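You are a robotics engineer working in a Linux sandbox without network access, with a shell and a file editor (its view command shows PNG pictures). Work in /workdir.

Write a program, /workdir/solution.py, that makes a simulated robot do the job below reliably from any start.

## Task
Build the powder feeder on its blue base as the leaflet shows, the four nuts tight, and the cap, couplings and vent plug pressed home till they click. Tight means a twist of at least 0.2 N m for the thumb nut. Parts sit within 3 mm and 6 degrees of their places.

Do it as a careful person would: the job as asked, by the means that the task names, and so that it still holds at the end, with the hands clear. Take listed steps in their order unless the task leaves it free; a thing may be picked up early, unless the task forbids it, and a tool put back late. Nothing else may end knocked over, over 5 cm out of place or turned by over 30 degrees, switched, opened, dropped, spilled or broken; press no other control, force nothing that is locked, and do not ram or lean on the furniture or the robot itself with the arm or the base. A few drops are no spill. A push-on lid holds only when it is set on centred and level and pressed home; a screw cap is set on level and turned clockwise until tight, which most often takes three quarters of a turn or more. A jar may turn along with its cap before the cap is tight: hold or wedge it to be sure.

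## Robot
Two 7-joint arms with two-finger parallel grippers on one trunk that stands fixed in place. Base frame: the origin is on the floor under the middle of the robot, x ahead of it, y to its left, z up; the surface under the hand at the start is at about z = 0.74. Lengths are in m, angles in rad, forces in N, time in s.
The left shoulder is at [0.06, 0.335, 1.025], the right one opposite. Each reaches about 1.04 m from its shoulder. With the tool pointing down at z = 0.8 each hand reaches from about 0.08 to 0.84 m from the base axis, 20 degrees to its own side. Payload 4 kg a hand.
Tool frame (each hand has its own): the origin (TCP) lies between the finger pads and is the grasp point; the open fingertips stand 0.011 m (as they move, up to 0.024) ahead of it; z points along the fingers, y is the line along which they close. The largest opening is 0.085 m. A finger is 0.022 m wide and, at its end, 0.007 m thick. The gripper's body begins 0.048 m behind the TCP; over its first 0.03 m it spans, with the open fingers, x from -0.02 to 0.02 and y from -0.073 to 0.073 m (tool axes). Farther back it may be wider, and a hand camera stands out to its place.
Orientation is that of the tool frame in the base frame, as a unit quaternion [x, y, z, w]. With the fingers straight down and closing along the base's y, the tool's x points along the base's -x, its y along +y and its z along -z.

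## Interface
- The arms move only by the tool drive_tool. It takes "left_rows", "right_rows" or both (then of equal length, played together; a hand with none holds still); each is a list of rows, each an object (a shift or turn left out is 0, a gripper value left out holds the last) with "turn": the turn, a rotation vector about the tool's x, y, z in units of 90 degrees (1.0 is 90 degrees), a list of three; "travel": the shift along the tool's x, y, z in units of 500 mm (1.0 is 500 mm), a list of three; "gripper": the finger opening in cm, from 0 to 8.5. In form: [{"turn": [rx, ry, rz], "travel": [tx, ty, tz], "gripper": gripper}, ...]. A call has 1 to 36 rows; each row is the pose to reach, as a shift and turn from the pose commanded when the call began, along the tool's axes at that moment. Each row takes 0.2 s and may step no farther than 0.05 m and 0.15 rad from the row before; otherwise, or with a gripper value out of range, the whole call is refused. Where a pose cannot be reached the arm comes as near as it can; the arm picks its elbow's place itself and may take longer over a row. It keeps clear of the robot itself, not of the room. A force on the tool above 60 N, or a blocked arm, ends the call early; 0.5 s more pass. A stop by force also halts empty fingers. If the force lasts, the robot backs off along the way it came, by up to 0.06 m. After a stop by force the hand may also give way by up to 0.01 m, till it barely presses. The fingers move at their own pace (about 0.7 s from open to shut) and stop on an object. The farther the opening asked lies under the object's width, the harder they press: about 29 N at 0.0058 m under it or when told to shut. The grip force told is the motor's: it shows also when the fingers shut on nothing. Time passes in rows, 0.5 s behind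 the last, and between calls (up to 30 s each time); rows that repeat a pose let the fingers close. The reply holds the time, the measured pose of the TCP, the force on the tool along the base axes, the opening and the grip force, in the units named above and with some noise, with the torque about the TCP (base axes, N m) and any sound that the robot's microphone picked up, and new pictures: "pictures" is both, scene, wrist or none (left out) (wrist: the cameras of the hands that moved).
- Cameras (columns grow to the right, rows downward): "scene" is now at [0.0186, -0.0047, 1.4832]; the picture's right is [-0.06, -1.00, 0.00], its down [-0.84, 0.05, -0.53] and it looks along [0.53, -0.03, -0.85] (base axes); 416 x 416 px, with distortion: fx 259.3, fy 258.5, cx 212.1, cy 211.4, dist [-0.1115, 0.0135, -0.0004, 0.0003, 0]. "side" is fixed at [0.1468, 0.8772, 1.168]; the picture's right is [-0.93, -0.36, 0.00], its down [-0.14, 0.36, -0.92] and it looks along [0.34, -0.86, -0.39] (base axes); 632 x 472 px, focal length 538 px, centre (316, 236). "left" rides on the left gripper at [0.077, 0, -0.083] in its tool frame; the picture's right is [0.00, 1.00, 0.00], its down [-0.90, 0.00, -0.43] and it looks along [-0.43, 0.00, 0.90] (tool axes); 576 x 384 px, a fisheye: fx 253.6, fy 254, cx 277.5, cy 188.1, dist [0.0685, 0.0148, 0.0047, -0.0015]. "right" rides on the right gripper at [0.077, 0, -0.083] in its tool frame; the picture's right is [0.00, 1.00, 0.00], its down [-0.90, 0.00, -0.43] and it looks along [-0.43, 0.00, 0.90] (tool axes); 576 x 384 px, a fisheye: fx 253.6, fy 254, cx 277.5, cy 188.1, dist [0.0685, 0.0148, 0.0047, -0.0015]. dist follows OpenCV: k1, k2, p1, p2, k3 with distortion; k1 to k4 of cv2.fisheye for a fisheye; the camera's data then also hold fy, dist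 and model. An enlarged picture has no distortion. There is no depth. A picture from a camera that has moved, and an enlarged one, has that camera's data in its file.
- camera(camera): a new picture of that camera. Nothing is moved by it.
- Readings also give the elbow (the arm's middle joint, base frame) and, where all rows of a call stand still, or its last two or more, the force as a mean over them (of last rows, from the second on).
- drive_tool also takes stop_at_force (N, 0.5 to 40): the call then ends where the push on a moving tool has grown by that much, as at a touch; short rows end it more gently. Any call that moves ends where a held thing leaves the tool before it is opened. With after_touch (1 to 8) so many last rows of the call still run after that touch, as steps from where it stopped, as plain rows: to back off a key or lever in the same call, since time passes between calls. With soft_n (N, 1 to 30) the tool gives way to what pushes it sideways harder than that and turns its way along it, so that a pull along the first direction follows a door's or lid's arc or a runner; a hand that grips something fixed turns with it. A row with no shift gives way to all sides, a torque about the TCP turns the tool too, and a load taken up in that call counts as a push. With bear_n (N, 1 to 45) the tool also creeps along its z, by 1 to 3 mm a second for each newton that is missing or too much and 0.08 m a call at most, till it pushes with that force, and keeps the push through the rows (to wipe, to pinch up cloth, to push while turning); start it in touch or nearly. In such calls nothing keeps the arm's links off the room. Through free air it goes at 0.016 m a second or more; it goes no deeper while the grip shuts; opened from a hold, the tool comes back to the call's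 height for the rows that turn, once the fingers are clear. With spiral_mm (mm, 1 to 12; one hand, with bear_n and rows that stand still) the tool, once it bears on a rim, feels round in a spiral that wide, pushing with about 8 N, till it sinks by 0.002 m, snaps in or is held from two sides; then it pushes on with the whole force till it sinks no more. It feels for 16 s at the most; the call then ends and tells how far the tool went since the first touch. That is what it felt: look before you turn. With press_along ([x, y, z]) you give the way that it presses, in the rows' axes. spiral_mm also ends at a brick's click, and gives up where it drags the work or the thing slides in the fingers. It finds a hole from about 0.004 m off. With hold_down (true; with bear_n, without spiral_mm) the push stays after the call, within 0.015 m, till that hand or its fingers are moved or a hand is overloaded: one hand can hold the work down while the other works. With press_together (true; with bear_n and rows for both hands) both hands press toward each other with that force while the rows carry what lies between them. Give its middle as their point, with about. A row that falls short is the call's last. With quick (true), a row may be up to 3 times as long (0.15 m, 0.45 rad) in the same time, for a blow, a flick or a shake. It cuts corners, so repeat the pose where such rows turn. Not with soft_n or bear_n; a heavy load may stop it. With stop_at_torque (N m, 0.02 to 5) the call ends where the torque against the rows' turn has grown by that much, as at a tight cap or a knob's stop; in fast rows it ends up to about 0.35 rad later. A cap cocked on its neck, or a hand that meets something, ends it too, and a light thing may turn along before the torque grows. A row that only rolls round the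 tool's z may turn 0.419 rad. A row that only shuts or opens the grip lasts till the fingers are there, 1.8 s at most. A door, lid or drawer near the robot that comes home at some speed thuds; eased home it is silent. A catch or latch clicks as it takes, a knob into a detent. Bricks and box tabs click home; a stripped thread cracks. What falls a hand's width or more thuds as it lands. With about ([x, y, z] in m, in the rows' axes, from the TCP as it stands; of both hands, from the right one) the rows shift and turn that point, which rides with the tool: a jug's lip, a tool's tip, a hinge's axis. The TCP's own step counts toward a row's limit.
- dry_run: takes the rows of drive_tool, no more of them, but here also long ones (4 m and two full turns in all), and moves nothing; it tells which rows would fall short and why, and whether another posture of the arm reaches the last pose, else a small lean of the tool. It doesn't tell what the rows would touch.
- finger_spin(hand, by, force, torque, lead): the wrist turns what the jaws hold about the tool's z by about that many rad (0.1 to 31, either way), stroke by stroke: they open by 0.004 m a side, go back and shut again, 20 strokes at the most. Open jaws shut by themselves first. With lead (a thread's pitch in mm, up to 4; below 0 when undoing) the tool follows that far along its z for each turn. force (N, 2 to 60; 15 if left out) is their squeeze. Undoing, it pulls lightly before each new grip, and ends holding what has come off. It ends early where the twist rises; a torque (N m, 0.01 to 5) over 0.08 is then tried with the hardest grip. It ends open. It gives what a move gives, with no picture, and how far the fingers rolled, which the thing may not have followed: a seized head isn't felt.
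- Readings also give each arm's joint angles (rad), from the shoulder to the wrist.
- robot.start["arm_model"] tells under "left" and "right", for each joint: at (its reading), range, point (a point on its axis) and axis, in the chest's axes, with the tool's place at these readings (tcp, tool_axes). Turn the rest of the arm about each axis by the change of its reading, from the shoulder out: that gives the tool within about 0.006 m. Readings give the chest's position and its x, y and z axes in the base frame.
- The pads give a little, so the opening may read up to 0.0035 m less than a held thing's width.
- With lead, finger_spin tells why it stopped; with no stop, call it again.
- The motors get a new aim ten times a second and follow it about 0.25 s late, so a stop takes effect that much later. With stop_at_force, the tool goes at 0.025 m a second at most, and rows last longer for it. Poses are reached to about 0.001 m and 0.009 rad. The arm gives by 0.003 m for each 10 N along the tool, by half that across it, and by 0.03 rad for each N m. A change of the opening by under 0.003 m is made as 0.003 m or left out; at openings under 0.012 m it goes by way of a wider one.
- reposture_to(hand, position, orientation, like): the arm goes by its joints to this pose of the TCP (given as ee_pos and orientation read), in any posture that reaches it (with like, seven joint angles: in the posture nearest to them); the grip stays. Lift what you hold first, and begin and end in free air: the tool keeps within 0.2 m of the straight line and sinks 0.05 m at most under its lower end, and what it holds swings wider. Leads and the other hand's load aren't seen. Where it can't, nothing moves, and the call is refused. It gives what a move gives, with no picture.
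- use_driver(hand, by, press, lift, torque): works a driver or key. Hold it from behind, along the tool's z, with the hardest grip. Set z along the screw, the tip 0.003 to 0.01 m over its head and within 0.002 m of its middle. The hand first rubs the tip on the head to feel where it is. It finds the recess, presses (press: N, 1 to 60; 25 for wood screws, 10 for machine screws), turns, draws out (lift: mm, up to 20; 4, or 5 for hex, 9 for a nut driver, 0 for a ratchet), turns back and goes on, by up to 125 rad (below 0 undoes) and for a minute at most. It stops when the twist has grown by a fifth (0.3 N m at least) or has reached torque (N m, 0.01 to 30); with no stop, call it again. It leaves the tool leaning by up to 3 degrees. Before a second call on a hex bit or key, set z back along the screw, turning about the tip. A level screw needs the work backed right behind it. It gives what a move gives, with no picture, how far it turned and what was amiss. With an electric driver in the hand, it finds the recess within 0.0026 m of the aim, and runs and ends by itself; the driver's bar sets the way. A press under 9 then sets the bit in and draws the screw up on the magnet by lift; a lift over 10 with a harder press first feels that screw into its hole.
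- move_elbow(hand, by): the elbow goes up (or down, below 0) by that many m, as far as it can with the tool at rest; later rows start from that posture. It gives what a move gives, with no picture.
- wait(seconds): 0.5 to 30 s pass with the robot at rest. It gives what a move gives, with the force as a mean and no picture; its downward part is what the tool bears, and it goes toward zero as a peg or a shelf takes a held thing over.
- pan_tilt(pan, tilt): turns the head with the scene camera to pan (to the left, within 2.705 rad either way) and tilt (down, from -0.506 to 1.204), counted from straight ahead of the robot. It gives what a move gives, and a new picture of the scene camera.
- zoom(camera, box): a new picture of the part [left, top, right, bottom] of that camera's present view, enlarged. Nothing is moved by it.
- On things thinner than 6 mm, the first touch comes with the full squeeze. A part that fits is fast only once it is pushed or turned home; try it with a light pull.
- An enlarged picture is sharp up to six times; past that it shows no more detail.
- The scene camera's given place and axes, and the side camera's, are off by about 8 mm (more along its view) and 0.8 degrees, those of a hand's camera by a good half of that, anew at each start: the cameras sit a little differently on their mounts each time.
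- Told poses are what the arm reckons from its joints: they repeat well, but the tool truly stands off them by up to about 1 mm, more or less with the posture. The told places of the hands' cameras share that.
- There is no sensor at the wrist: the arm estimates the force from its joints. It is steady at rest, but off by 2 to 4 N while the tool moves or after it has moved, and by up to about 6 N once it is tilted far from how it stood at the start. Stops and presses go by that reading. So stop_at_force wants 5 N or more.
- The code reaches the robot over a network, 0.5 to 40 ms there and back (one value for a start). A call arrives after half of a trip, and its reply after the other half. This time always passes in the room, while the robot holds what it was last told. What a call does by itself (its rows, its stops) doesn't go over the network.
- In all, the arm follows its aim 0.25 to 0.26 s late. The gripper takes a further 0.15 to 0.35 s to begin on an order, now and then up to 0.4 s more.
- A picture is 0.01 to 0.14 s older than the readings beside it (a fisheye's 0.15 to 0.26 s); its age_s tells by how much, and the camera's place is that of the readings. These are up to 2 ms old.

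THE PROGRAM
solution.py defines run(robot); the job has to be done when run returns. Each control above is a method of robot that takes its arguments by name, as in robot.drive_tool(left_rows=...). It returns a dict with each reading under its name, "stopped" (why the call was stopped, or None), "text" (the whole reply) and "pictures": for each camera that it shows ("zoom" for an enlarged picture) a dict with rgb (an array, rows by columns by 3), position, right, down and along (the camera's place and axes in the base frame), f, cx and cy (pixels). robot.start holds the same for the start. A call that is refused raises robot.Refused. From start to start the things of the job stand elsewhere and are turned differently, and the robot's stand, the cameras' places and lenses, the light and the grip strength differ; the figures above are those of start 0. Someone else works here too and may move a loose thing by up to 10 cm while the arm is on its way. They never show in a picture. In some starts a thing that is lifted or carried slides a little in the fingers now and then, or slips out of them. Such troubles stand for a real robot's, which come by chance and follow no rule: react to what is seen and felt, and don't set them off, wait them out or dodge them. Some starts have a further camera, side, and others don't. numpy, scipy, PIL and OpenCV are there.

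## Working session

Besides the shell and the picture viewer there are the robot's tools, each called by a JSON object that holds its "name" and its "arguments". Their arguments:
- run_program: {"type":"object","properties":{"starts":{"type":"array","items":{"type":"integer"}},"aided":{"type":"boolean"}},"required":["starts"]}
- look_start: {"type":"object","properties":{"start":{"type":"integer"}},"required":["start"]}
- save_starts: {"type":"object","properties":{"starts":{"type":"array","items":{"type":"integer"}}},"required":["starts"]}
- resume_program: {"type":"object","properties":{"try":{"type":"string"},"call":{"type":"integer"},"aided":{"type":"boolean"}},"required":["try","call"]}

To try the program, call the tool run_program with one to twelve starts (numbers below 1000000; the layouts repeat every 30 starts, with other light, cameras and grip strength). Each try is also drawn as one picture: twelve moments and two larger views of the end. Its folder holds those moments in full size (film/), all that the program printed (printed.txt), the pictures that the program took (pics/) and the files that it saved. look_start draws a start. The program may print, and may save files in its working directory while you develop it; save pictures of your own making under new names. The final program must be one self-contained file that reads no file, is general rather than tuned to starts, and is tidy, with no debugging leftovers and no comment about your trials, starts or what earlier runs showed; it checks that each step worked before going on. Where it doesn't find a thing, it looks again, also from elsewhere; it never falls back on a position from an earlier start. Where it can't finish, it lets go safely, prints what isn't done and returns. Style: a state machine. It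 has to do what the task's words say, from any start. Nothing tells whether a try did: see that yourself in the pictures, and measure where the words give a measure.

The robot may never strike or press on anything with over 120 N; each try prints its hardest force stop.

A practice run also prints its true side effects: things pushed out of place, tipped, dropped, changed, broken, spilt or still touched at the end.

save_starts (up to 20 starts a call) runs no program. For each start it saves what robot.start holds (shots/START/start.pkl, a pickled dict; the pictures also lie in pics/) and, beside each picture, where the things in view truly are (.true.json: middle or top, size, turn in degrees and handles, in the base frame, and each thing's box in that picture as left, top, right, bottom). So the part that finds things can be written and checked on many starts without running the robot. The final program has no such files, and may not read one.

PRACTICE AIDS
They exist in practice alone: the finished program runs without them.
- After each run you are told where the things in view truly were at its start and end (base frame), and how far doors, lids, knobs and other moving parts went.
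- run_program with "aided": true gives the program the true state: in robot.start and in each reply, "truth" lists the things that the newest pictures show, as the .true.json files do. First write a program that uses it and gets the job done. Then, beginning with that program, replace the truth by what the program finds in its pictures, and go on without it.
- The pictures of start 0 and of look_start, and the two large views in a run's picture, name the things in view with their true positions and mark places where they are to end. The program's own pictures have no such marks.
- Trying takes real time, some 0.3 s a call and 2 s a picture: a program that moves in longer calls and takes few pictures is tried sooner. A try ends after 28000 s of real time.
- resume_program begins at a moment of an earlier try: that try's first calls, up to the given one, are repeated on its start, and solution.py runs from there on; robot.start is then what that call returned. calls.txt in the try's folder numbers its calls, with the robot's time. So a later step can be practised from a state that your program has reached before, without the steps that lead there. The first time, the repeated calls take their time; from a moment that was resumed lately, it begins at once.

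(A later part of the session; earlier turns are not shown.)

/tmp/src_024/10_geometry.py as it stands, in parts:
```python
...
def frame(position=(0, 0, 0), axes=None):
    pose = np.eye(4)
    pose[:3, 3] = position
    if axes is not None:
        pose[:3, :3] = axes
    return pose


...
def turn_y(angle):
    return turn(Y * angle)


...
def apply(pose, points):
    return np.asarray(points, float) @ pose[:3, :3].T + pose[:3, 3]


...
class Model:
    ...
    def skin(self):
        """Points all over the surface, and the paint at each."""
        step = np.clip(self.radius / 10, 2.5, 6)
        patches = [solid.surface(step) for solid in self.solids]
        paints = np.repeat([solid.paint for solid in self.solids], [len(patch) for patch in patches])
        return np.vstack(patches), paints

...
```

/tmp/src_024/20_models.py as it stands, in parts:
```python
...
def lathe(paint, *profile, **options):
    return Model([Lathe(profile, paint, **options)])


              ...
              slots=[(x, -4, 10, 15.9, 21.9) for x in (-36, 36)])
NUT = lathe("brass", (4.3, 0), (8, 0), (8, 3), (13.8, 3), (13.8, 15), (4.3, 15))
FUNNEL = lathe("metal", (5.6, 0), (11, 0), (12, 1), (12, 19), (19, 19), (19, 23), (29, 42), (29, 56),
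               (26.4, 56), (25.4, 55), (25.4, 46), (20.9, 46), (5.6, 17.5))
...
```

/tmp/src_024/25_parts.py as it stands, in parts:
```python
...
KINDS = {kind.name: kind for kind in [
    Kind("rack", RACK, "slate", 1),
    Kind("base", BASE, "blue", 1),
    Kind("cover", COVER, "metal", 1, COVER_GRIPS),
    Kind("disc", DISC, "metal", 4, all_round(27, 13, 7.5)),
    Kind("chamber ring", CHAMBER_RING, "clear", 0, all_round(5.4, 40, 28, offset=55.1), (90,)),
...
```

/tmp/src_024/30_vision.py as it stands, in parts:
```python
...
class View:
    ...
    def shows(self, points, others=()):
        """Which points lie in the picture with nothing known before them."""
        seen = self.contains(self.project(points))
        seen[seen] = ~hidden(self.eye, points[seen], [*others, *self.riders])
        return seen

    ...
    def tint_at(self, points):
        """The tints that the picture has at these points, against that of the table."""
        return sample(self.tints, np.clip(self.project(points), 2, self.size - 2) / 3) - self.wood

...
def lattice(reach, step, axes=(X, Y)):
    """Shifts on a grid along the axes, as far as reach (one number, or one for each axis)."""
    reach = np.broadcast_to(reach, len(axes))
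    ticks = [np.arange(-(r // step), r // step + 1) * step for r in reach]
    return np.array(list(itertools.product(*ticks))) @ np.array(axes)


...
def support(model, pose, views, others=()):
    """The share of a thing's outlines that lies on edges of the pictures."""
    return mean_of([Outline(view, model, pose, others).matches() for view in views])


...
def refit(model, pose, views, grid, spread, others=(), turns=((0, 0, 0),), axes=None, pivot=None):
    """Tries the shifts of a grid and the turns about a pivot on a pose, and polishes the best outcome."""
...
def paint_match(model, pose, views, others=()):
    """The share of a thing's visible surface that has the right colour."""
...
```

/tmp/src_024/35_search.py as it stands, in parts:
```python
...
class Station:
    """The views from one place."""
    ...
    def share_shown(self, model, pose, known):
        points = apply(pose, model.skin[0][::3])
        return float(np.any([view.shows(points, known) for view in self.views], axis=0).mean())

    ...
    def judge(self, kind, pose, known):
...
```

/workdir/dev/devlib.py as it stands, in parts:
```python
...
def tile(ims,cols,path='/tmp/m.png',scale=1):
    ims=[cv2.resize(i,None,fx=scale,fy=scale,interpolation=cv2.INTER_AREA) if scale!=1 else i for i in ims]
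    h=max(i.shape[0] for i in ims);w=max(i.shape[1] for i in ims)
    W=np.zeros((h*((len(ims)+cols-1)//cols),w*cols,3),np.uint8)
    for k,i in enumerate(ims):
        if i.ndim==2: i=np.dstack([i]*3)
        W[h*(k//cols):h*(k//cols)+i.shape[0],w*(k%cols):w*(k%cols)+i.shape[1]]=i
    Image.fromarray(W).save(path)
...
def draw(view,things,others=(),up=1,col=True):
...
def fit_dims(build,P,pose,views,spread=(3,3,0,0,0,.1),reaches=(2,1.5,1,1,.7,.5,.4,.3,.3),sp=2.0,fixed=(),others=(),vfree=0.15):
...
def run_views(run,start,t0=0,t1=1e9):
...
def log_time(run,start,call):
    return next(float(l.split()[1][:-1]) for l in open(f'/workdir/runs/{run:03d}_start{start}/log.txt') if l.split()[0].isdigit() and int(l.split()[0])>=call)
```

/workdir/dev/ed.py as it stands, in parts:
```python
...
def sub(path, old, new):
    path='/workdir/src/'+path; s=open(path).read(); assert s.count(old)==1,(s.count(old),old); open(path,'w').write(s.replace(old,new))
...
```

View /tmp/m.png

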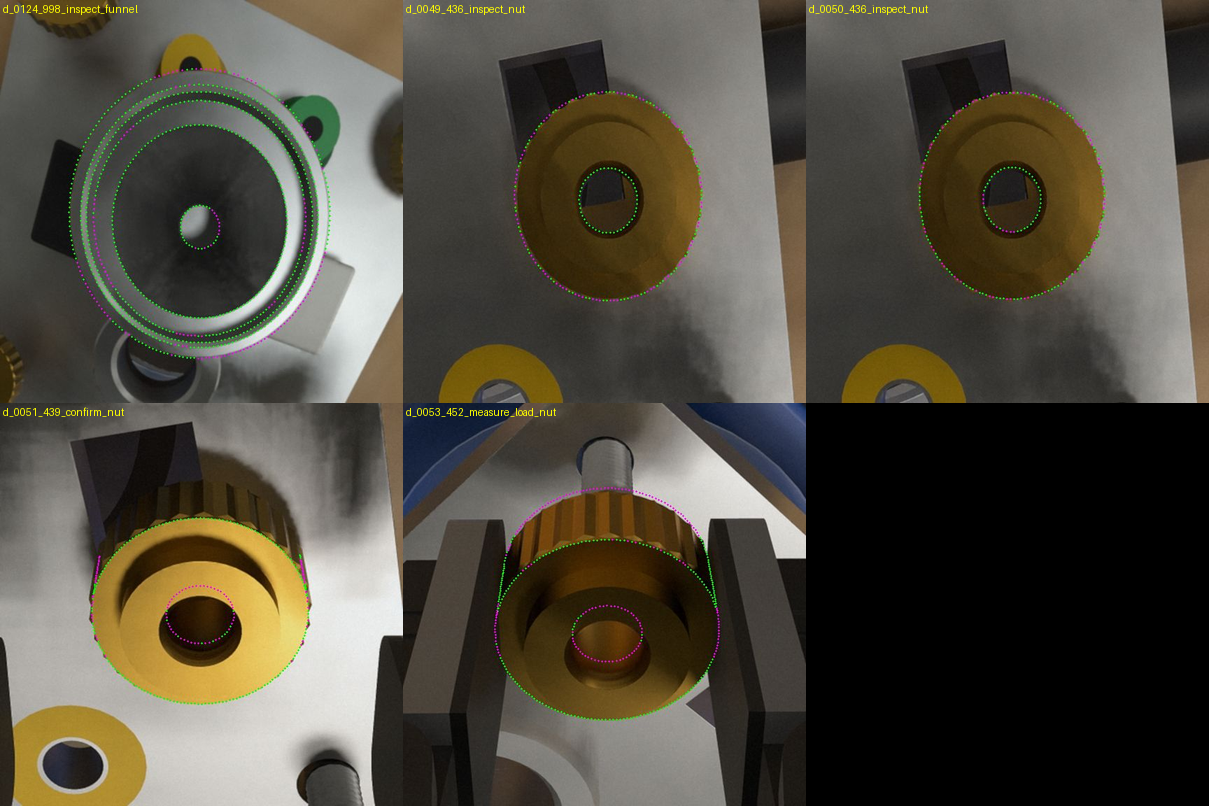

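```bash
cd /workdir && sed -n '/^def fit_dims/,/return P,pose/p' dev/devlib.py | head -12; cat > /tmp/nutfit.py <<'EOF'
exec(open('/workdir/dev/devlib.py').read())
def views_at(run,s,call,dt=0.9):
    t=log_time(run,s,call); return [v for _,_,v in run_views(run,s,t-dt,t+dt)]
V=views_at(24,75,436)[:1]+views_at(24,75,439)[:1]
pose=frame((480,-22.3,847.2))@turn_y(math.pi)
def build(rc,hc,ch,ro): return lathe("brass",(4.3,1),(ch,0),(rc,0),(rc,hc),(ro,hc),(ro,15),(4.3,15))
m=build(9.8,4,5.1,13.8); pose=refit(m,pose,V,lattice(3,0.6,(X,Y,Z)),(1,1,1,0.02,0.02,0))
P,pose,m,dv=fit_dims(build,dict(rc=9.8,hc=4.,ch=5.1,ro=13.8),pose,V,(1,1,1,.02,.02,0))
tile([draw(v,[(m,pose)],[]) for v in V],2,path='/tmp/m.png')
EOF
python /tmp/nutfit.py
```

```text
def fit_dims(build,P,pose,views,spread=(3,3,0,0,0,.1),reaches=(2,1.5,1,1,.7,.5,.4,.3,.3),sp=2.0,fixed=(),others=(),vfree=0.15):
    "P: dict of params; each view gets a little own shift"
    P=dict(P); names=[n for n in P if n not in fixed]; n=len(names); nv=len(views)
    S=np.r_[spread,[sp]*n,[vfree]*(3*nv)]; tot=np.zeros(len(S)); dv=np.zeros((nv,3))
    for reach in reaches:
        m=build(**P); ms=[build(**{**P,k:P[k]+1e-4}) for k in names]
        rows=[];offs=[];ws=[]
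        for iv,v in enumerate(views):
            pv=shift(*dv[iv])@pose
            o=Outline(v,m,pv,others)
            if len(o)<5: continue
            px=max(reach*o.scale,1.5); a,w=o.offsets(px)
{'rc': 10.03, 'hc': 4.0, 'ch': 5.16, 'ro': 13.84} [480.28 -22.13 846.73] 180.0 sup [0.85 0.82]
```

```bash
cd /workdir && python - <<'EOF'
exec(open('/workdir/dev/ed.py').read())
sub('20_models.py','NUT = lathe("brass", (4.3, 0), (8, 0), (8, 3), (13.8, 3), (13.8, 15), (4.3, 15))','NUT = lathe("brass", (4.3, 1), (5.2, 0), (10, 0), (10, 4), (13.8, 4), (13.8, 15), (4.3, 15))')
open('/workdir/dev/devlib.py','a').write('''
def views_at(run,s,call,dt=0.9):
    t=log_time(run,s,call); return [v for _,_,v in run_views(run,s,t-dt,t+dt)]
''')
EOF
cat > /tmp/fun.py <<'EOF'
exec(open('/workdir/dev/devlib.py').read())
v=views_at(24,72,998)[0]; st=Station([v]); pose=frame((392.74,143.51,831.6))
print(support(FUNNEL,pose,[v]),paint_match(FUNNEL,pose,[v]),st.share_shown(FUNNEL,pose,[]),st.judge(KINDS['funnel'],pose,[]).score)
p=apply(pose,FUNNEL.skin[0]); p=p[v.shows(p,[(FUNNEL,pose)])]; t=v.tint_at(p); print(np.percentile(t,[10,50,90],axis=0))
EOF
python /tmp/fun.py; grep -h " inspect .* score" runs/024_start*/log.txt | sed 's/.*inspect //; s/ \[.*//' | awk '{s=$NF; $NF=""; $(NF-1)=""; a[$0]=a[$0]" "s} END{for(k in a) print k, a[k]}' | cut -c1-420
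```

```text
0.734072014643952 0.814361348226395 1.0 0.734072014643952
[[-0.22  0.29 -1.06  0.  ]
 [-0.21  0.31 -0.57  0.  ]
 [-0.2   0.34  0.15  0.  ]]
yellow coupling    0.79 0.93 0.78 0.95 0.79 0.84 0.93 0.80 0.91 0.75 0.93 0.95 0.97 0.96 0.78 0.87 0.81 0.87 0.95 0.96 0.88 0.89 0.91 0.93 0.82 0.90 0.96 0.95 0.81 0.83 0.96 0.82 0.81 0.78 0.76 0.73 0.82 0.90 0.92 0.43 0.96 0.93 0.86 0.76
funnel    0.75 0.25 0.25 0.29 0.29 0.25 0.25 0.38 0.38 0.07 0.08 0.30 0.33 0.13 0.30 0.63 0.63 0.68 0.68 0.72 0.71 0.71 0.65 0.65 0.62 0.62 0.17 0.16 0.66 0.66 0.72 0.75 0.71 0.72 0.23 0.24 0.70 0.73 0.69 0.69 0.66 0.66 0.60 0.60 0.61 0.61 0.77
cover    0.79 0.80 0.88 0.91 0.90 0.84 0.84 0.87 0.85 0.84 0.84 0.84 0.88 0.89 0.91 0.89 0.89 0.89 0.92 0.93 0.91 0.91
cap    0.97 1.00 0.98 1.00 1.00 1.00 0.98 0.94 0.91 0.98 1.00 0.97 0.97 0.98 1.00 1.00 0.95 1.00 1.00
stirrer    0.25 0.41 0.66 0.67 0.69 0.69 0.74 0.16 0.16 0.97 0.79 0.10 0.07 0.81 0.83 0.83 0.74 0.02 0.02 0.80 0.89 0.96 0.64 0.64 0.78 0.89 0.96 0.84 0.68 0.69 0.84 0.87 0.01 0.01 0.80 0.15 0.17 0.68 0.71 0.81 0.90 0.94 0.97 0.73 0.79 0.68 0.68 0.76 0.34 0.11 0.96 0.79 0.96 0.77 0.81 0.76 0.66 0.66 0.55 0.48 0.97 0.98
disc    0.87 0.85 0.86 0.94 0.94 0.97 0.93 0.93 0.02 0.02 0.92 0.88 0.96 0.94 0.94 0.92 0.97 0.94 0.97 0.96 0.89 0.96 0.92 0.91 0.91 0.96
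vent plug    0.90 0.89 0.88 0.88 0.93 0.93 0.82 0.82 0.93 0.97 0.91 0.91 0.92 0.06 0.06 0.04 0.04 0.85 0.85 0.86 0.86 0.85 0.88 0.86 0.87 0.86 0.85 0.83 0.85 0.84 0.92 0.93 0.87 0.91 0.79 0.77 0.80 0.80 0.79 0.94 0.94 0.93 0.94 0.94 0.89 0.92 0.90 0.90 0.54 0.88 0.91 0.95 0.92 0.82 0.79 0.81 0.81 0.79 0.93 0.84
black shoe    0.76 0.99 0.72 1.00 1.00 0.73 0.61 0.62 0.85 0.78 0.86 0.68 0.68 0.82 0.81 0.86 0.82 1.00 0.65 0.65 0.64 0.61 0.82 0.94
white shoe    0.99 0.85 0.42 0.83 0.99 0.78 1.00 0.78 0.71 0.92 0.72 0.71 1.00 1.00 0.74 0.82 1.00 0.84 0.81 0.79 0.71 0.87 0.99
sight tube    0.77 0.36 0.54 0.86 0.83 0.78 0.58 0.52 0.65 0.65 0.41 0.41 0.63 0.63 0.85 0.70 0.85 0.86 0.83 0.71 0.64 0.64 0.63 0.63 0.89 0.81 0.85
green coupling    0.95 0.94 0.95 0.85 0.93 0.95 0.94 0.97 0.96 0.91 0.93 0.70 0.94 0.94 0.85 0.97 0.85 0.39 0.64 0.94 0.95 0.84 0.96 0.85 0.90 0.94 0.85 0.94 0.88 0.76 0.96 0.87 0.92 0.97 0.93 0.91 0.96 0.93 0.96 0.84
nut    0.84 0.87 0.92 0.90 0.45 0.42 0.92 0.47 0.90 0.92 0.93 0.90 0.83 0.93 0.93 0.94 0.90 0.86 0.90 0.01 0.01 0.91 0.68 0.69 0.92 0.93 0.90 0.85 0.82 0.94 0.92 0.62 0.71 0.44 0.44 0.57 0.58 0.91 0.88 0.89 0.89 0.89 0.90 0.73 0.88 0.85 0.88 0.95 0.94 0.87 0.77 0.86 0.87 0.91 0.90 0.88 0.85 0.90 0.93 0.86 0.87 0.91 0.89 0.80 0.88 0.89 0.86 0.92 0.87 0.89 0.86 0.93 0.84 0.84 0.89 0.94 0.91 0.90 0.88 0.93 0.90 0.86 0.9
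chamber ring    0.75 0.72 0.66 0.66 0.65 0.76 0.69 0.75 0.56 0.56 0.77 0.71 0.79 0.73 0.75 0.74 0.77 0.36 0.43 0.45 0.45 0.72 0.77 0.78 0.76 0.78 0.79 0.77 0.78 0.76
sieve    0.74 0.66 0.66 0.64 0.64 0.50 0.50 0.75 0.46 0.46 0.46 0.46 0.47 0.47 0.47 0.47 0.61 0.61 0.64 0.64 0.56 0.56 0.55 0.56 0.58 0.58 0.82 0.71 0.67 0.67 0.70 0.70 0.72 0.28 0.47 0.66 0.66 0.47 0.46 0.66 0.66
lid    0.72 0.75 0.73 0.69 0.69 0.73 0.68 0.68 0.74 0.71 0.72 0.71 0.73 0.73 0.72 0.77 0.74 0.73 0.71 0.72
glide ring    0.85 0.90 0.96 0.84 0.66 0.59 0.86 0.79 0.93 0.92 0.92 0.91 0.93 0.94 0.92 0.91 0.91
```

```bash
cd /workdir; ps aux --sort=-%cpu | head -5; wc -l src/*
```

```text
USER       PID %CPU %MEM    VSZ   RSS TTY      STAT START   TIME COMMAND
root      4376  0.8  0.0      0     0 ?        I    01:14   5:10 [kdamond.0]
root         1  0.6  0.3  67220 14600 ?        S<Ll Dec24   5:20 /process_api --firecracker-init --addr 0.0.0.0:2024 --max-ws-buffer-size 32768 --block-local-connections --log-vsock-port 5002 --control-vsock-port 5001 --listen-vsock-port 2024 --tcp-readiness-only --auth-required
root      9895  0.0  0.0      0     0 ?        I    11:34   0:00 [kworker/1:0-virtio_vsock]
   298 src/10_geometry.py
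   131 src/20_models.py
    91 src/25_parts.py
   327 src/30_vision.py
   544 src/35_search.py
   253 src/40_arm.py
   369 src/50_planner.py
   633 src/60_job.py
  2646 total
```

```bash
cd /workdir; cat src/60_job.py | sed -n 1,420p
```

```text
# ---------------------------------------------------------------------------
# The job
# ---------------------------------------------------------------------------


@dataclass(frozen=True)
class Step:
    """A part, what takes it, its place there, how far it sinks in, and how it is finished.

    A step that only gets its part ready ends when one more hop would put the part in its place.
    """

    part: str
    receiver: str
    spot: tuple
    entry: float
    finish: Finish = Finish.SET
    only_ready: bool = False


def nut_step(corner, finish=Finish.SCREW):
    return Step("nut", "cover", (*CORNERS[corner], 10), 15, finish)


# The first nut is only run down, since alone it would lever the cover up; further rounds tighten all four.
# The vent plug is stood up while the feeder is still low, since that brings the forearm down near it.
STEPS = (
    Step("glide ring", "base", (0, 0, 35), 38),
    Step("disc", "base", (0, 0, 45), 28),
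    Step("cap", "base", (0, 0, 64.4), 8.6, Finish.CLICK),
    Step("chamber ring", "base", (0, 0, 30), 22),
    Step("cover", "base", (0, 0, 82), 25),
    nut_step(0, Finish.RUN_DOWN),
    *[nut_step(corner) for corner in (1, 2, 3, 0, 2, 3, 1, 0, 2, 3)],
    Step("black shoe", "cover", (36, -4, -31), 41),
    Step("white shoe", "cover", (-36, -4, -31), 41),
    Step("yellow coupling", "cover", (17, -44, 1), 9, Finish.CLICK),
    Step("green coupling", "cover", (-17, -44, 1), 9, Finish.CLICK),
    Step("vent plug", "cover", (0, 30, 128), 9, Finish.CLICK, only_ready=True),
    Step("funnel", "cover", (0, 30, 13), 19),
    Step("stirrer", "funnel", (0, 0, 6.4), 49.6),
    Step("sight tube", "funnel", (0, 0, 46), 33.4),
    Step("sieve", "sight tube", (0, 0, 46), 10),
    Step("lid", "sieve", (0, 0, 12), 8),
    Step("vent plug", "lid", (0, 0, 11), 9, Finish.CLICK),
)

SURVEY_SPOTS = ((408, -430), (408, -140), (790, -140), (790, -430), (408, 470), (408, 160), (790, 160), (790, 470))
MORE_SPOTS = tuple(itertools.product((330, 600, 830), (-570, -285, 10, 315, 620)))
SEEN, FEWEST_POINTS, PEEK = 0.36, 120, 42.0
SEAT_TOLERANCE, LEAN_TOLERANCE = 2.2, 4 * DEG
PITCH, THREAD_START, NUT_GAP, NUT_TORQUE = 1.25, 7.2, 0.9, 0.35
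SETBACKS_PER_STEP, ROUNDS_PER_STEP = 12, 40


def feeder_before(kind, base):
    """The shapes that will stand on the base when the turn of a kind of part comes."""
    poses, shapes = {"base": base.pose}, []
    for step in itertools.takewhile(lambda step: step.part != kind.name, STEPS):
        if not step.only_ready:
            poses[step.part] = poses[step.receiver] @ frame(step.spot)
            shapes.append((KINDS[step.part].model, poses[step.part]))
    return shapes


class State(enum.Enum):
    SURVEY = enum.auto()
    CHOOSE = enum.auto()
    LOOK_AHEAD = enum.auto()
    SEARCH = enum.auto()
    INSPECT = enum.auto()
    PICK = enum.auto()
    ALIGN = enum.auto()
    INSERT = enum.auto()
    PRESS = enum.auto()
    SCREW = enum.auto()
    RELEASE = enum.auto()
    VERIFY = enum.auto()
    RECOVER = enum.auto()
    PUT_AWAY = enum.auto()
    FINISH = enum.auto()
    DONE = enum.auto()


class Job:
    """The state machine. Each state is a method that returns the next state."""

    def __init__(self, robot):
        self.robot, self.world = robot, World()
        self.arms = [Arm(robot, side) for side in ("left", "right")]
        self.steps = list(STEPS)
        self.arm = self.hop = None
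        self.views, self.shunned, self.unchecked = [], [], list(self.world.things)
        self.setbacks = self.rounds = self.searches = self.misses = 0
        self.surveyed = self.home = self.regrip = self.fell_on_seat = False

    def run(self):
        state = State.SURVEY
        while state is not State.DONE:
            try:
                state = getattr(self, state.name.lower())()
            except (Setback, self.robot.Refused) as trouble:
                print(f"Setback in {state.name.lower()}: {trouble}")
                self.setbacks += 1
                state = State.RECOVER if self.setbacks < SETBACKS_PER_STEP + 3 else State.FINISH

    # States

    def survey(self):
        """Calibrates the hand cameras and finds everything on the table."""
        seen = []
        for arm in self.arms:
            arm.reposture(arm.parked)
        for spot in SURVEY_SPOTS:
            views = self.visit(spot)
            if views:
                seen.append((self.arm, views))
                if self.arm.mount_support < 0.85:
                    self.arm.calibrate()
        for arm in self.arms:
            own = [view for other, views in seen if other is arm for view in views]
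            if not own:
                raise Setback(f"the {arm.side} hand saw nothing")
            arm.wood = wood_tint(own)
            for view in own:
                view.wood = arm.wood
                view.set_mount(arm.mount)
        stations = [Station(views) for _, views in seen]
        self.world.extent, self.world.leaflet = table_extent(stations), find_leaflet(stations)
        self.world.find_missing(stations, PLAUSIBLE)
        self.surveyed, self.setbacks = True, 0
        return State.SEARCH if self.world.missing() else State.CHOOSE

    def choose(self):
        """Plans the next hop of the first step that is not done."""
        if not self.steps:
            return State.FINISH
        step, world = self.steps[0], self.world
        kind = KINDS[step.part]
        seat = Seat(world.named(step.receiver), frame(step.spot), step.entry, step.finish)
        loose = [thing for thing in world.things if thing.kind is kind and thing.loose]
        self.home, self.rounds = False, self.rounds + 1
        if self.rounds > ROUNDS_PER_STEP:
            raise Setback(f"the {kind.name} gets no nearer to its seat")
        if seat.receiver.lost:
            return State.SEARCH
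        if self.holding():
            planner, hop = self.planner(self.hop.thing), Hop(math.inf)
            if self.hop.thing.kind is kind and not (self.regrip or step.only_ready):
                hop = planner.way(self.hop.thing.pose, seat, 2, in_hand=self.hop)
            return self.adopt(hop if hop.arm else planner.aside(self.hop), State.ALIGN)
        if self.unchecked:
            return State.LOOK_AHEAD
        if fitted := world.fitted_at(kind, seat.pose):
            return self.adopt(self.planner(fitted).hop(seat.pose, seat), State.ALIGN)
        if not loose:
            return State.SEARCH
        hop = self.first_hop(loose, seat)
        if step.only_ready and hop.arm and hop.seat.finish is step.finish:
            return self.next_step()
        return self.adopt(hop, State.INSPECT)

    def look_ahead(self):
        """Moves those parts into the open that the growing feeder would hem in."""
        while self.unchecked and self.setbacks < 5:
            thing = self.unchecked[0]
            if thing.loose and np.linalg.norm(thing.middle - self.world.base.middle) < FEEDER_YARD:
                now = self.planner(thing).aside()
                if self.planner(thing, feeder_before(thing.kind, self.world.base)).aside().cost > now.cost + HOP_COST:
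                    return self.adopt(now, State.INSPECT)
            self.unchecked.pop(0)
        self.unchecked, self.setbacks, self.rounds = [], 0, 0
        return State.CHOOSE

    def search(self):
        """Looks for what is missing: first where it was last seen, then from ever farther places."""
        world = self.world
        hints = [thing.middle[:2] for thing in world.missing() if thing.pose is not None]
        others = sorted(MORE_SPOTS + SURVEY_SPOTS,
                        key=lambda spot: np.linalg.norm(spot - hints[0]) if hints else 0)
        least = PLAUSIBLE if self.searches else LIKELY
        self.searches += 1
        for spot in hints + others:
            if views := self.visit(spot):
                station = Station(views)
                world.review(station)
                world.find_missing([station], least, thorough=True)
            if not world.missing():
                self.searches = 0
                return State.CHOOSE
        if self.searches > 2:
            self.setbacks = SETBACKS_PER_STEP
        raise Setback("not found: " + ", ".join(thing.kind.name for thing in world.missing()))

    def inspect(self):
        """Takes a close look at the part that is to be picked."""
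        hop, arm, thing = self.hop, self.arm, self.hop.thing
        opening = min(hop.hold.width + 14, WIDEST)
        self.go(arm, self.planner().viewpoint(arm, hop.take, thing.middle, opening, thing), opening)
        self.views = self.look_at(thing, self.grip_point())
        station, known = Station(self.views[:1]), self.world.shapes(thing)
        yaws = np.arange(-45, 46, 3) * DEG if thing.kind.turns or not thing.upright else [0]
        find = station.judge(thing.kind, self.fit(thing, self.views, lattice(6, 0.75), yaws), known)
        if find.score < CERTAIN:
            higher = lattice((3, 3, 24), 1, (X, Y, thing.sight))
            higher = higher[higher[:, 2] > TABLE_Z - 2 - thing.heights[0]]
            other = best_find([station.follow(thing.kind, thing.middle, thing.heights[0], known),
                               station.settle(thing.kind, find.pose, known),
                               station.judge(thing.kind, self.fit(thing, self.views, higher, yaws), known)])
            find = other if other.score > find.score + 0.1 else find
        if find.score < PLAUSIBLE:
            self.shunned.append((arm, arm.pose))
            self.world.doubt(thing)
            raise Setback(f"the {thing.kind.name} is not where it was")
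        self.world.found(thing, find.pose)
        thing.eye = station.eye
        return State.PICK if apart(find.pose, hop.hold.start) < 35 else State.CHOOSE

    def pick(self):
        """Grips the part from above; the wall of a lying ring, from its open end."""
        hop, arm, thing = self.hop, self.arm, self.hop.thing
        model, width = thing.kind.model, hop.hold.width
        opening = self.planner(thing).opening_for(hop.take, width)
        lead_in = frame(25 * thing.pose[:3, 2] * (model is CHAMBER_RING and not thing.upright))
        depth = max(thing.heights[1] - apply(lead_in @ hop.take, gripper(width).corners)[:, 2].min(), 0)
        over = raised(lead_in, depth + HOVER)
        self.travel(arm, over @ hop.take, opening)
        if not self.confirm(thing, self.grip_point()):
            self.shunned.append((arm, hop.take))
            if self.setbacks % 3 == 2:
                self.world.doubt(thing)
            raise Setback(f"the {thing.kind.name} is not seen where it was")
        if arm.miss(over @ hop.take) > 4:
            arm.move(over @ hop.take)
        if self.sink(lead_in @ hop.take, (depth + 3, 0)) > 2.5 or place(lead_in).any() and not arm.creep(hop.take):
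            self.shunned.append((arm, hop.take))
            raise Setback(f"the fingers met something at the {thing.kind.name}")
        arm.set_opening(0)
        views = arm.look(thing.middle, model.radius + 6)
        held = inverse(views[0].tool) @ thing.pose
        held[1, 3] = hop.hold.held[1, 3]
        others = self.world.shapes(thing)
        pose = polish(model, views[0].tool @ held, views, (1, 1, 0, 0, 0, thing.yaw_play), others)
        if not max(width - 4.5, 1) < arm.opening < width + 2.5:
            self.shunned.append((arm, hop.take))
            arm.set_opening(opening)
            raise Setback(f"the fingers did not close on the {thing.kind.name}")
        thing.held, self.regrip = True, hop.hold.rough
        self.note_load(inverse(views[0].tool) @ pose)
        arm.move(raised(arm.pose, 35), step=12)
        self.check_load()
        return State.ALIGN

    def align(self):
        """Measures the part in the hand and, from two sides, the receiver; ends over the seat.

        Where the part hides the receiver, the hand draws back to look past it.
        """
        arm, seat = self.arm, self.hop.seat
        opening = None if arm.load else min(self.hop.hold.width + 10, WIDEST)
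        if seat.receiver:
            self.go(arm, self.planner().viewpoint(arm, self.hover(), seat.mouth, opening or arm.opening,
                                                  seat.receiver), opening)
            self.views = self.look_at(seat.receiver, seat.mouth)
            yaws = np.arange(-3, 3.1, 1) * DEG if seat.receiver.kind.turns else [0]
            pose = self.fit(seat.receiver, self.views, lattice(6, 0.75), yaws)
            if support(seat.receiver.kind.model, pose, self.views, self.world.shapes(seat.receiver)) < SEEN:
                self.shunned.append((arm, arm.pose))
                self.miss_receiver(seat.receiver)
                raise Setback(f"the {seat.receiver.kind.name} is not where it was")
            self.world.found(seat.receiver, pose)
        (self.travel if seat.receiver else self.go)(arm, self.hover(), opening)
        if arm.load and self.measure_load() > 5:
            return State.CHOOSE
        if seat.receiver and not self.confirm(seat.receiver, seat.mouth):
            self.travel(arm, frame(-PEEK * unit(arm.pose[:3, 0] * [1, 1, 0])) @ raised(self.hover(), 5))
            if not self.confirm(seat.receiver, seat.mouth):
                self.shunned.append((arm, self.hop.put))
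                raise Setback(f"the {seat.receiver.kind.name} is not seen well")
            self.travel(arm, self.hover())
        if arm.load:
            return State.INSERT
        return State.PRESS if seat.finish is Finish.CLICK else State.SCREW

    def insert(self):
        """Lowers the part into its seat, feeling for the hole if it does not go in."""
        arm, seat = self.arm, self.hop.seat
        enough = {Finish.PARK: 3.0, Finish.SET: 3.6, Finish.CLICK: seat.entry - 1.3}.get(seat.finish, THREAD_START + 2)
        end = {Finish.PARK: -1.5, Finish.SET: -1.0, Finish.CLICK: 0.0}.get(seat.finish, THREAD_START - 1)
        arm.clicked = False
        left = self.sink(self.hop.put, (seat.entry + 7, seat.entry + 4, seat.entry + 1.5, end))
        if left > enough:
            self.measure_load()
            left = self.sink(self.hop.put, (end,))
        if enough < left < seat.entry + 2 and seat.receiver:
            arm.press(12, spiral_mm=3)
            self.check_load()
            left = arm.pose[2, 3] - self.hop.put[2, 3]
        if left > (enough if seat.receiver else HOVER):
            self.shunned.append((arm, self.hop.put))
            self.regrip |= self.setbacks % 3 == 2
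            raise Setback(f"the {self.hop.thing.kind.name} stays {left:.0f} mm above its seat")
        if seat.finish in (Finish.SCREW, Finish.RUN_DOWN):
            self.let_go(raised(seat.pose, THREAD_START))
            self.hop.thing.thread_left = THREAD_START
            return State.SCREW
        return State.PRESS if seat.finish is Finish.CLICK else State.RELEASE

    def press(self):
        """Presses the part home: in the grip, or with the shut fingertips if that did not do."""
        arm, thing = self.arm, self.hop.thing
        if not arm.load:
            arm.set_opening(0)
            tip = apply(arm.pose, (np.clip(-40 * arm.pose[2, 0], -8, 8), 0, fingertip(0)))
            top = apply(thing.pose, Z * thing.kind.model.high[2])
            self.sink(frame(top - tip) @ arm.pose, (HOVER, 0))
        for force in (22, 32) if arm.load else (28, 40):
            if not arm.clicked:
                arm.press(force)
                self.check_load()
        self.home = arm.clicked or not arm.load
        return State.RELEASE

    def screw(self):
        """Turns a nut down its stud, and on till it is tight unless it is only to be run down.

        The count of turns tells how far the nut has to go, as long as the pictures bear it out.
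        """
        arm, nut, run_down = self.arm, self.hop.thing, self.hop.seat.finish is Finish.RUN_DOWN
        tight = False
        for _ in range(9):
            height = self.measure_nut()
            if abs(height - nut.thread_left) > 2.3:
                nut.thread_left = height
            if nut.thread_left < (NUT_GAP + 0.2 if run_down and not tight else SEAT_TOLERANCE if tight else -math.inf):
                return State.RELEASE
            tip = Z * (3.5 + fingertip(2 * NUT.high[0]))
            self.sink(frame(place(nut.pose) + tip, straightened(arm.pose)[:3, :3]), (0,))
            if tight:
                rolled = -abs(arm.spin(-4, lead=-PITCH, force=30, torque=NUT_TORQUE + 0.2))
                arm.set_opening(40)
            else:
                wanted = (nut.thread_left - NUT_GAP) / PITCH * 2 * math.pi if run_down else 20
                rolled = arm.spin(min(wanted, 20), lead=PITCH, force=15, torque=NUT_TORQUE)
            nut.thread_left = max(nut.thread_left - rolled / (2 * math.pi) * PITCH, 0.0)
            nut.fitted, tight = True, not tight and "torque asked" in (arm.stopped or "")
        raise Setback("a nut does not come tight")

    def release(self):
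        arm, thing, finish = self.arm, self.hop.thing, self.hop.seat.finish
        if arm.load:
            self.let_go(self.hop.seat.pose)
        depth = thing.heights[1] - apply(arm.pose, gripper(arm.opening).corners)[:, 2].min()
        arm.move(raised(arm.pose, max(depth, 0) + HOVER + 4), step=12)
        if finish in (Finish.SCREW, Finish.RUN_DOWN):
            return self.next_step()
        return State.CHOOSE if finish is Finish.PARK else State.VERIFY

    def verify(self):
        """Checks that the part sits in its place, from a second place if need be."""
        arm, thing, seat = self.arm, self.hop.thing, self.hop.seat
        model, others = thing.kind.model, self.world.shapes(thing)
        views, grid = [], Z * np.arange(-1.8, seat.entry + 2, 0.6)[:, None]
        for second in (False, True):
            if second:
                self.travel(arm, self.planner().viewpoint(arm, arm.pose, thing.middle, arm.opening, thing))
                grid = (grid[:, None] + lattice(4.5, 0.9)).reshape(-1, 3)
            views += arm.look(thing.middle, model.radius + 8)
            pose = refit(model, seat.pose, views, grid, (0.4, 0.4, 1, 0.02, 0.02, thing.yaw_play), others)
            seen, height = support(model, pose, views, others) > SEEN, pose[2, 3] - seat.pose[2, 3]
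            seated = seen and abs(height) < SEAT_TOLERANCE and angle_between(pose[:3, 2], Z) < LEAN_TOLERANCE
            if seated:
                break
        thing.pose, thing.lost = seat.pose if seated else pose, not seen
        thing.fitted = seated or seen and seat.finish is Finish.CLICK and height < seat.entry - 1.3
        if not seated:
            raise Setback(f"the {thing.kind.name} does not sit in its place")
        if not self.home and seat.finish is Finish.CLICK:
            raise Setback(f"the {thing.kind.name} has not clicked")
        return self.next_step()

    def recover(self):
        """Lifts the hand clear, then tries again or gives up."""
        if self.arm:
            at_seat = self.hop and self.hop.arm is self.arm and self.near_seat()
            depth = self.hover()[2, 3] - self.arm.pose[2, 3] if at_seat else 0
            self.arm.move(raised(self.arm.pose, max(depth, 30)), step=12)
            self.check_load()
        if self.fell_on_seat:
            self.fell_on_seat, self.home = False, self.arm.clicked
            return State.VERIFY
        if self.setbacks >= SETBACKS_PER_STEP:
            return State.PUT_AWAY if self.holding() else State.FINISH
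        return State.CHOOSE if self.surveyed else State.SURVEY

    def put_away(self):
        """Sets down what the hand holds."""
        self.adopt(self.planner(self.hop.thing).aside(self.hop), None)
        self.go(self.arm, self.hover())
        self.sink(self.hop.put, (-1.5,))
        self.release()
        return State.FINISH

    def finish(self):
        for arm in self.arms:
            try:
                if arm.load:
                    self.arm = arm
                    self.sink(raised(arm.pose, TABLE_Z - arm.pose[2, 3]), (0,))
                    self.let_go(arm.pose @ arm.load[1])
                self.travel(arm, arm.parked)
            except (Setback, self.robot.Refused) as trouble:
                print(f"The {arm.side} hand stays where it is: {trouble}")
        undone = dict.fromkeys(step.part for step in self.steps)
        print("Not done: " + ", ".join(undone) if undone else "The feeder is built.")
        return State.DONE

    # Planning
```

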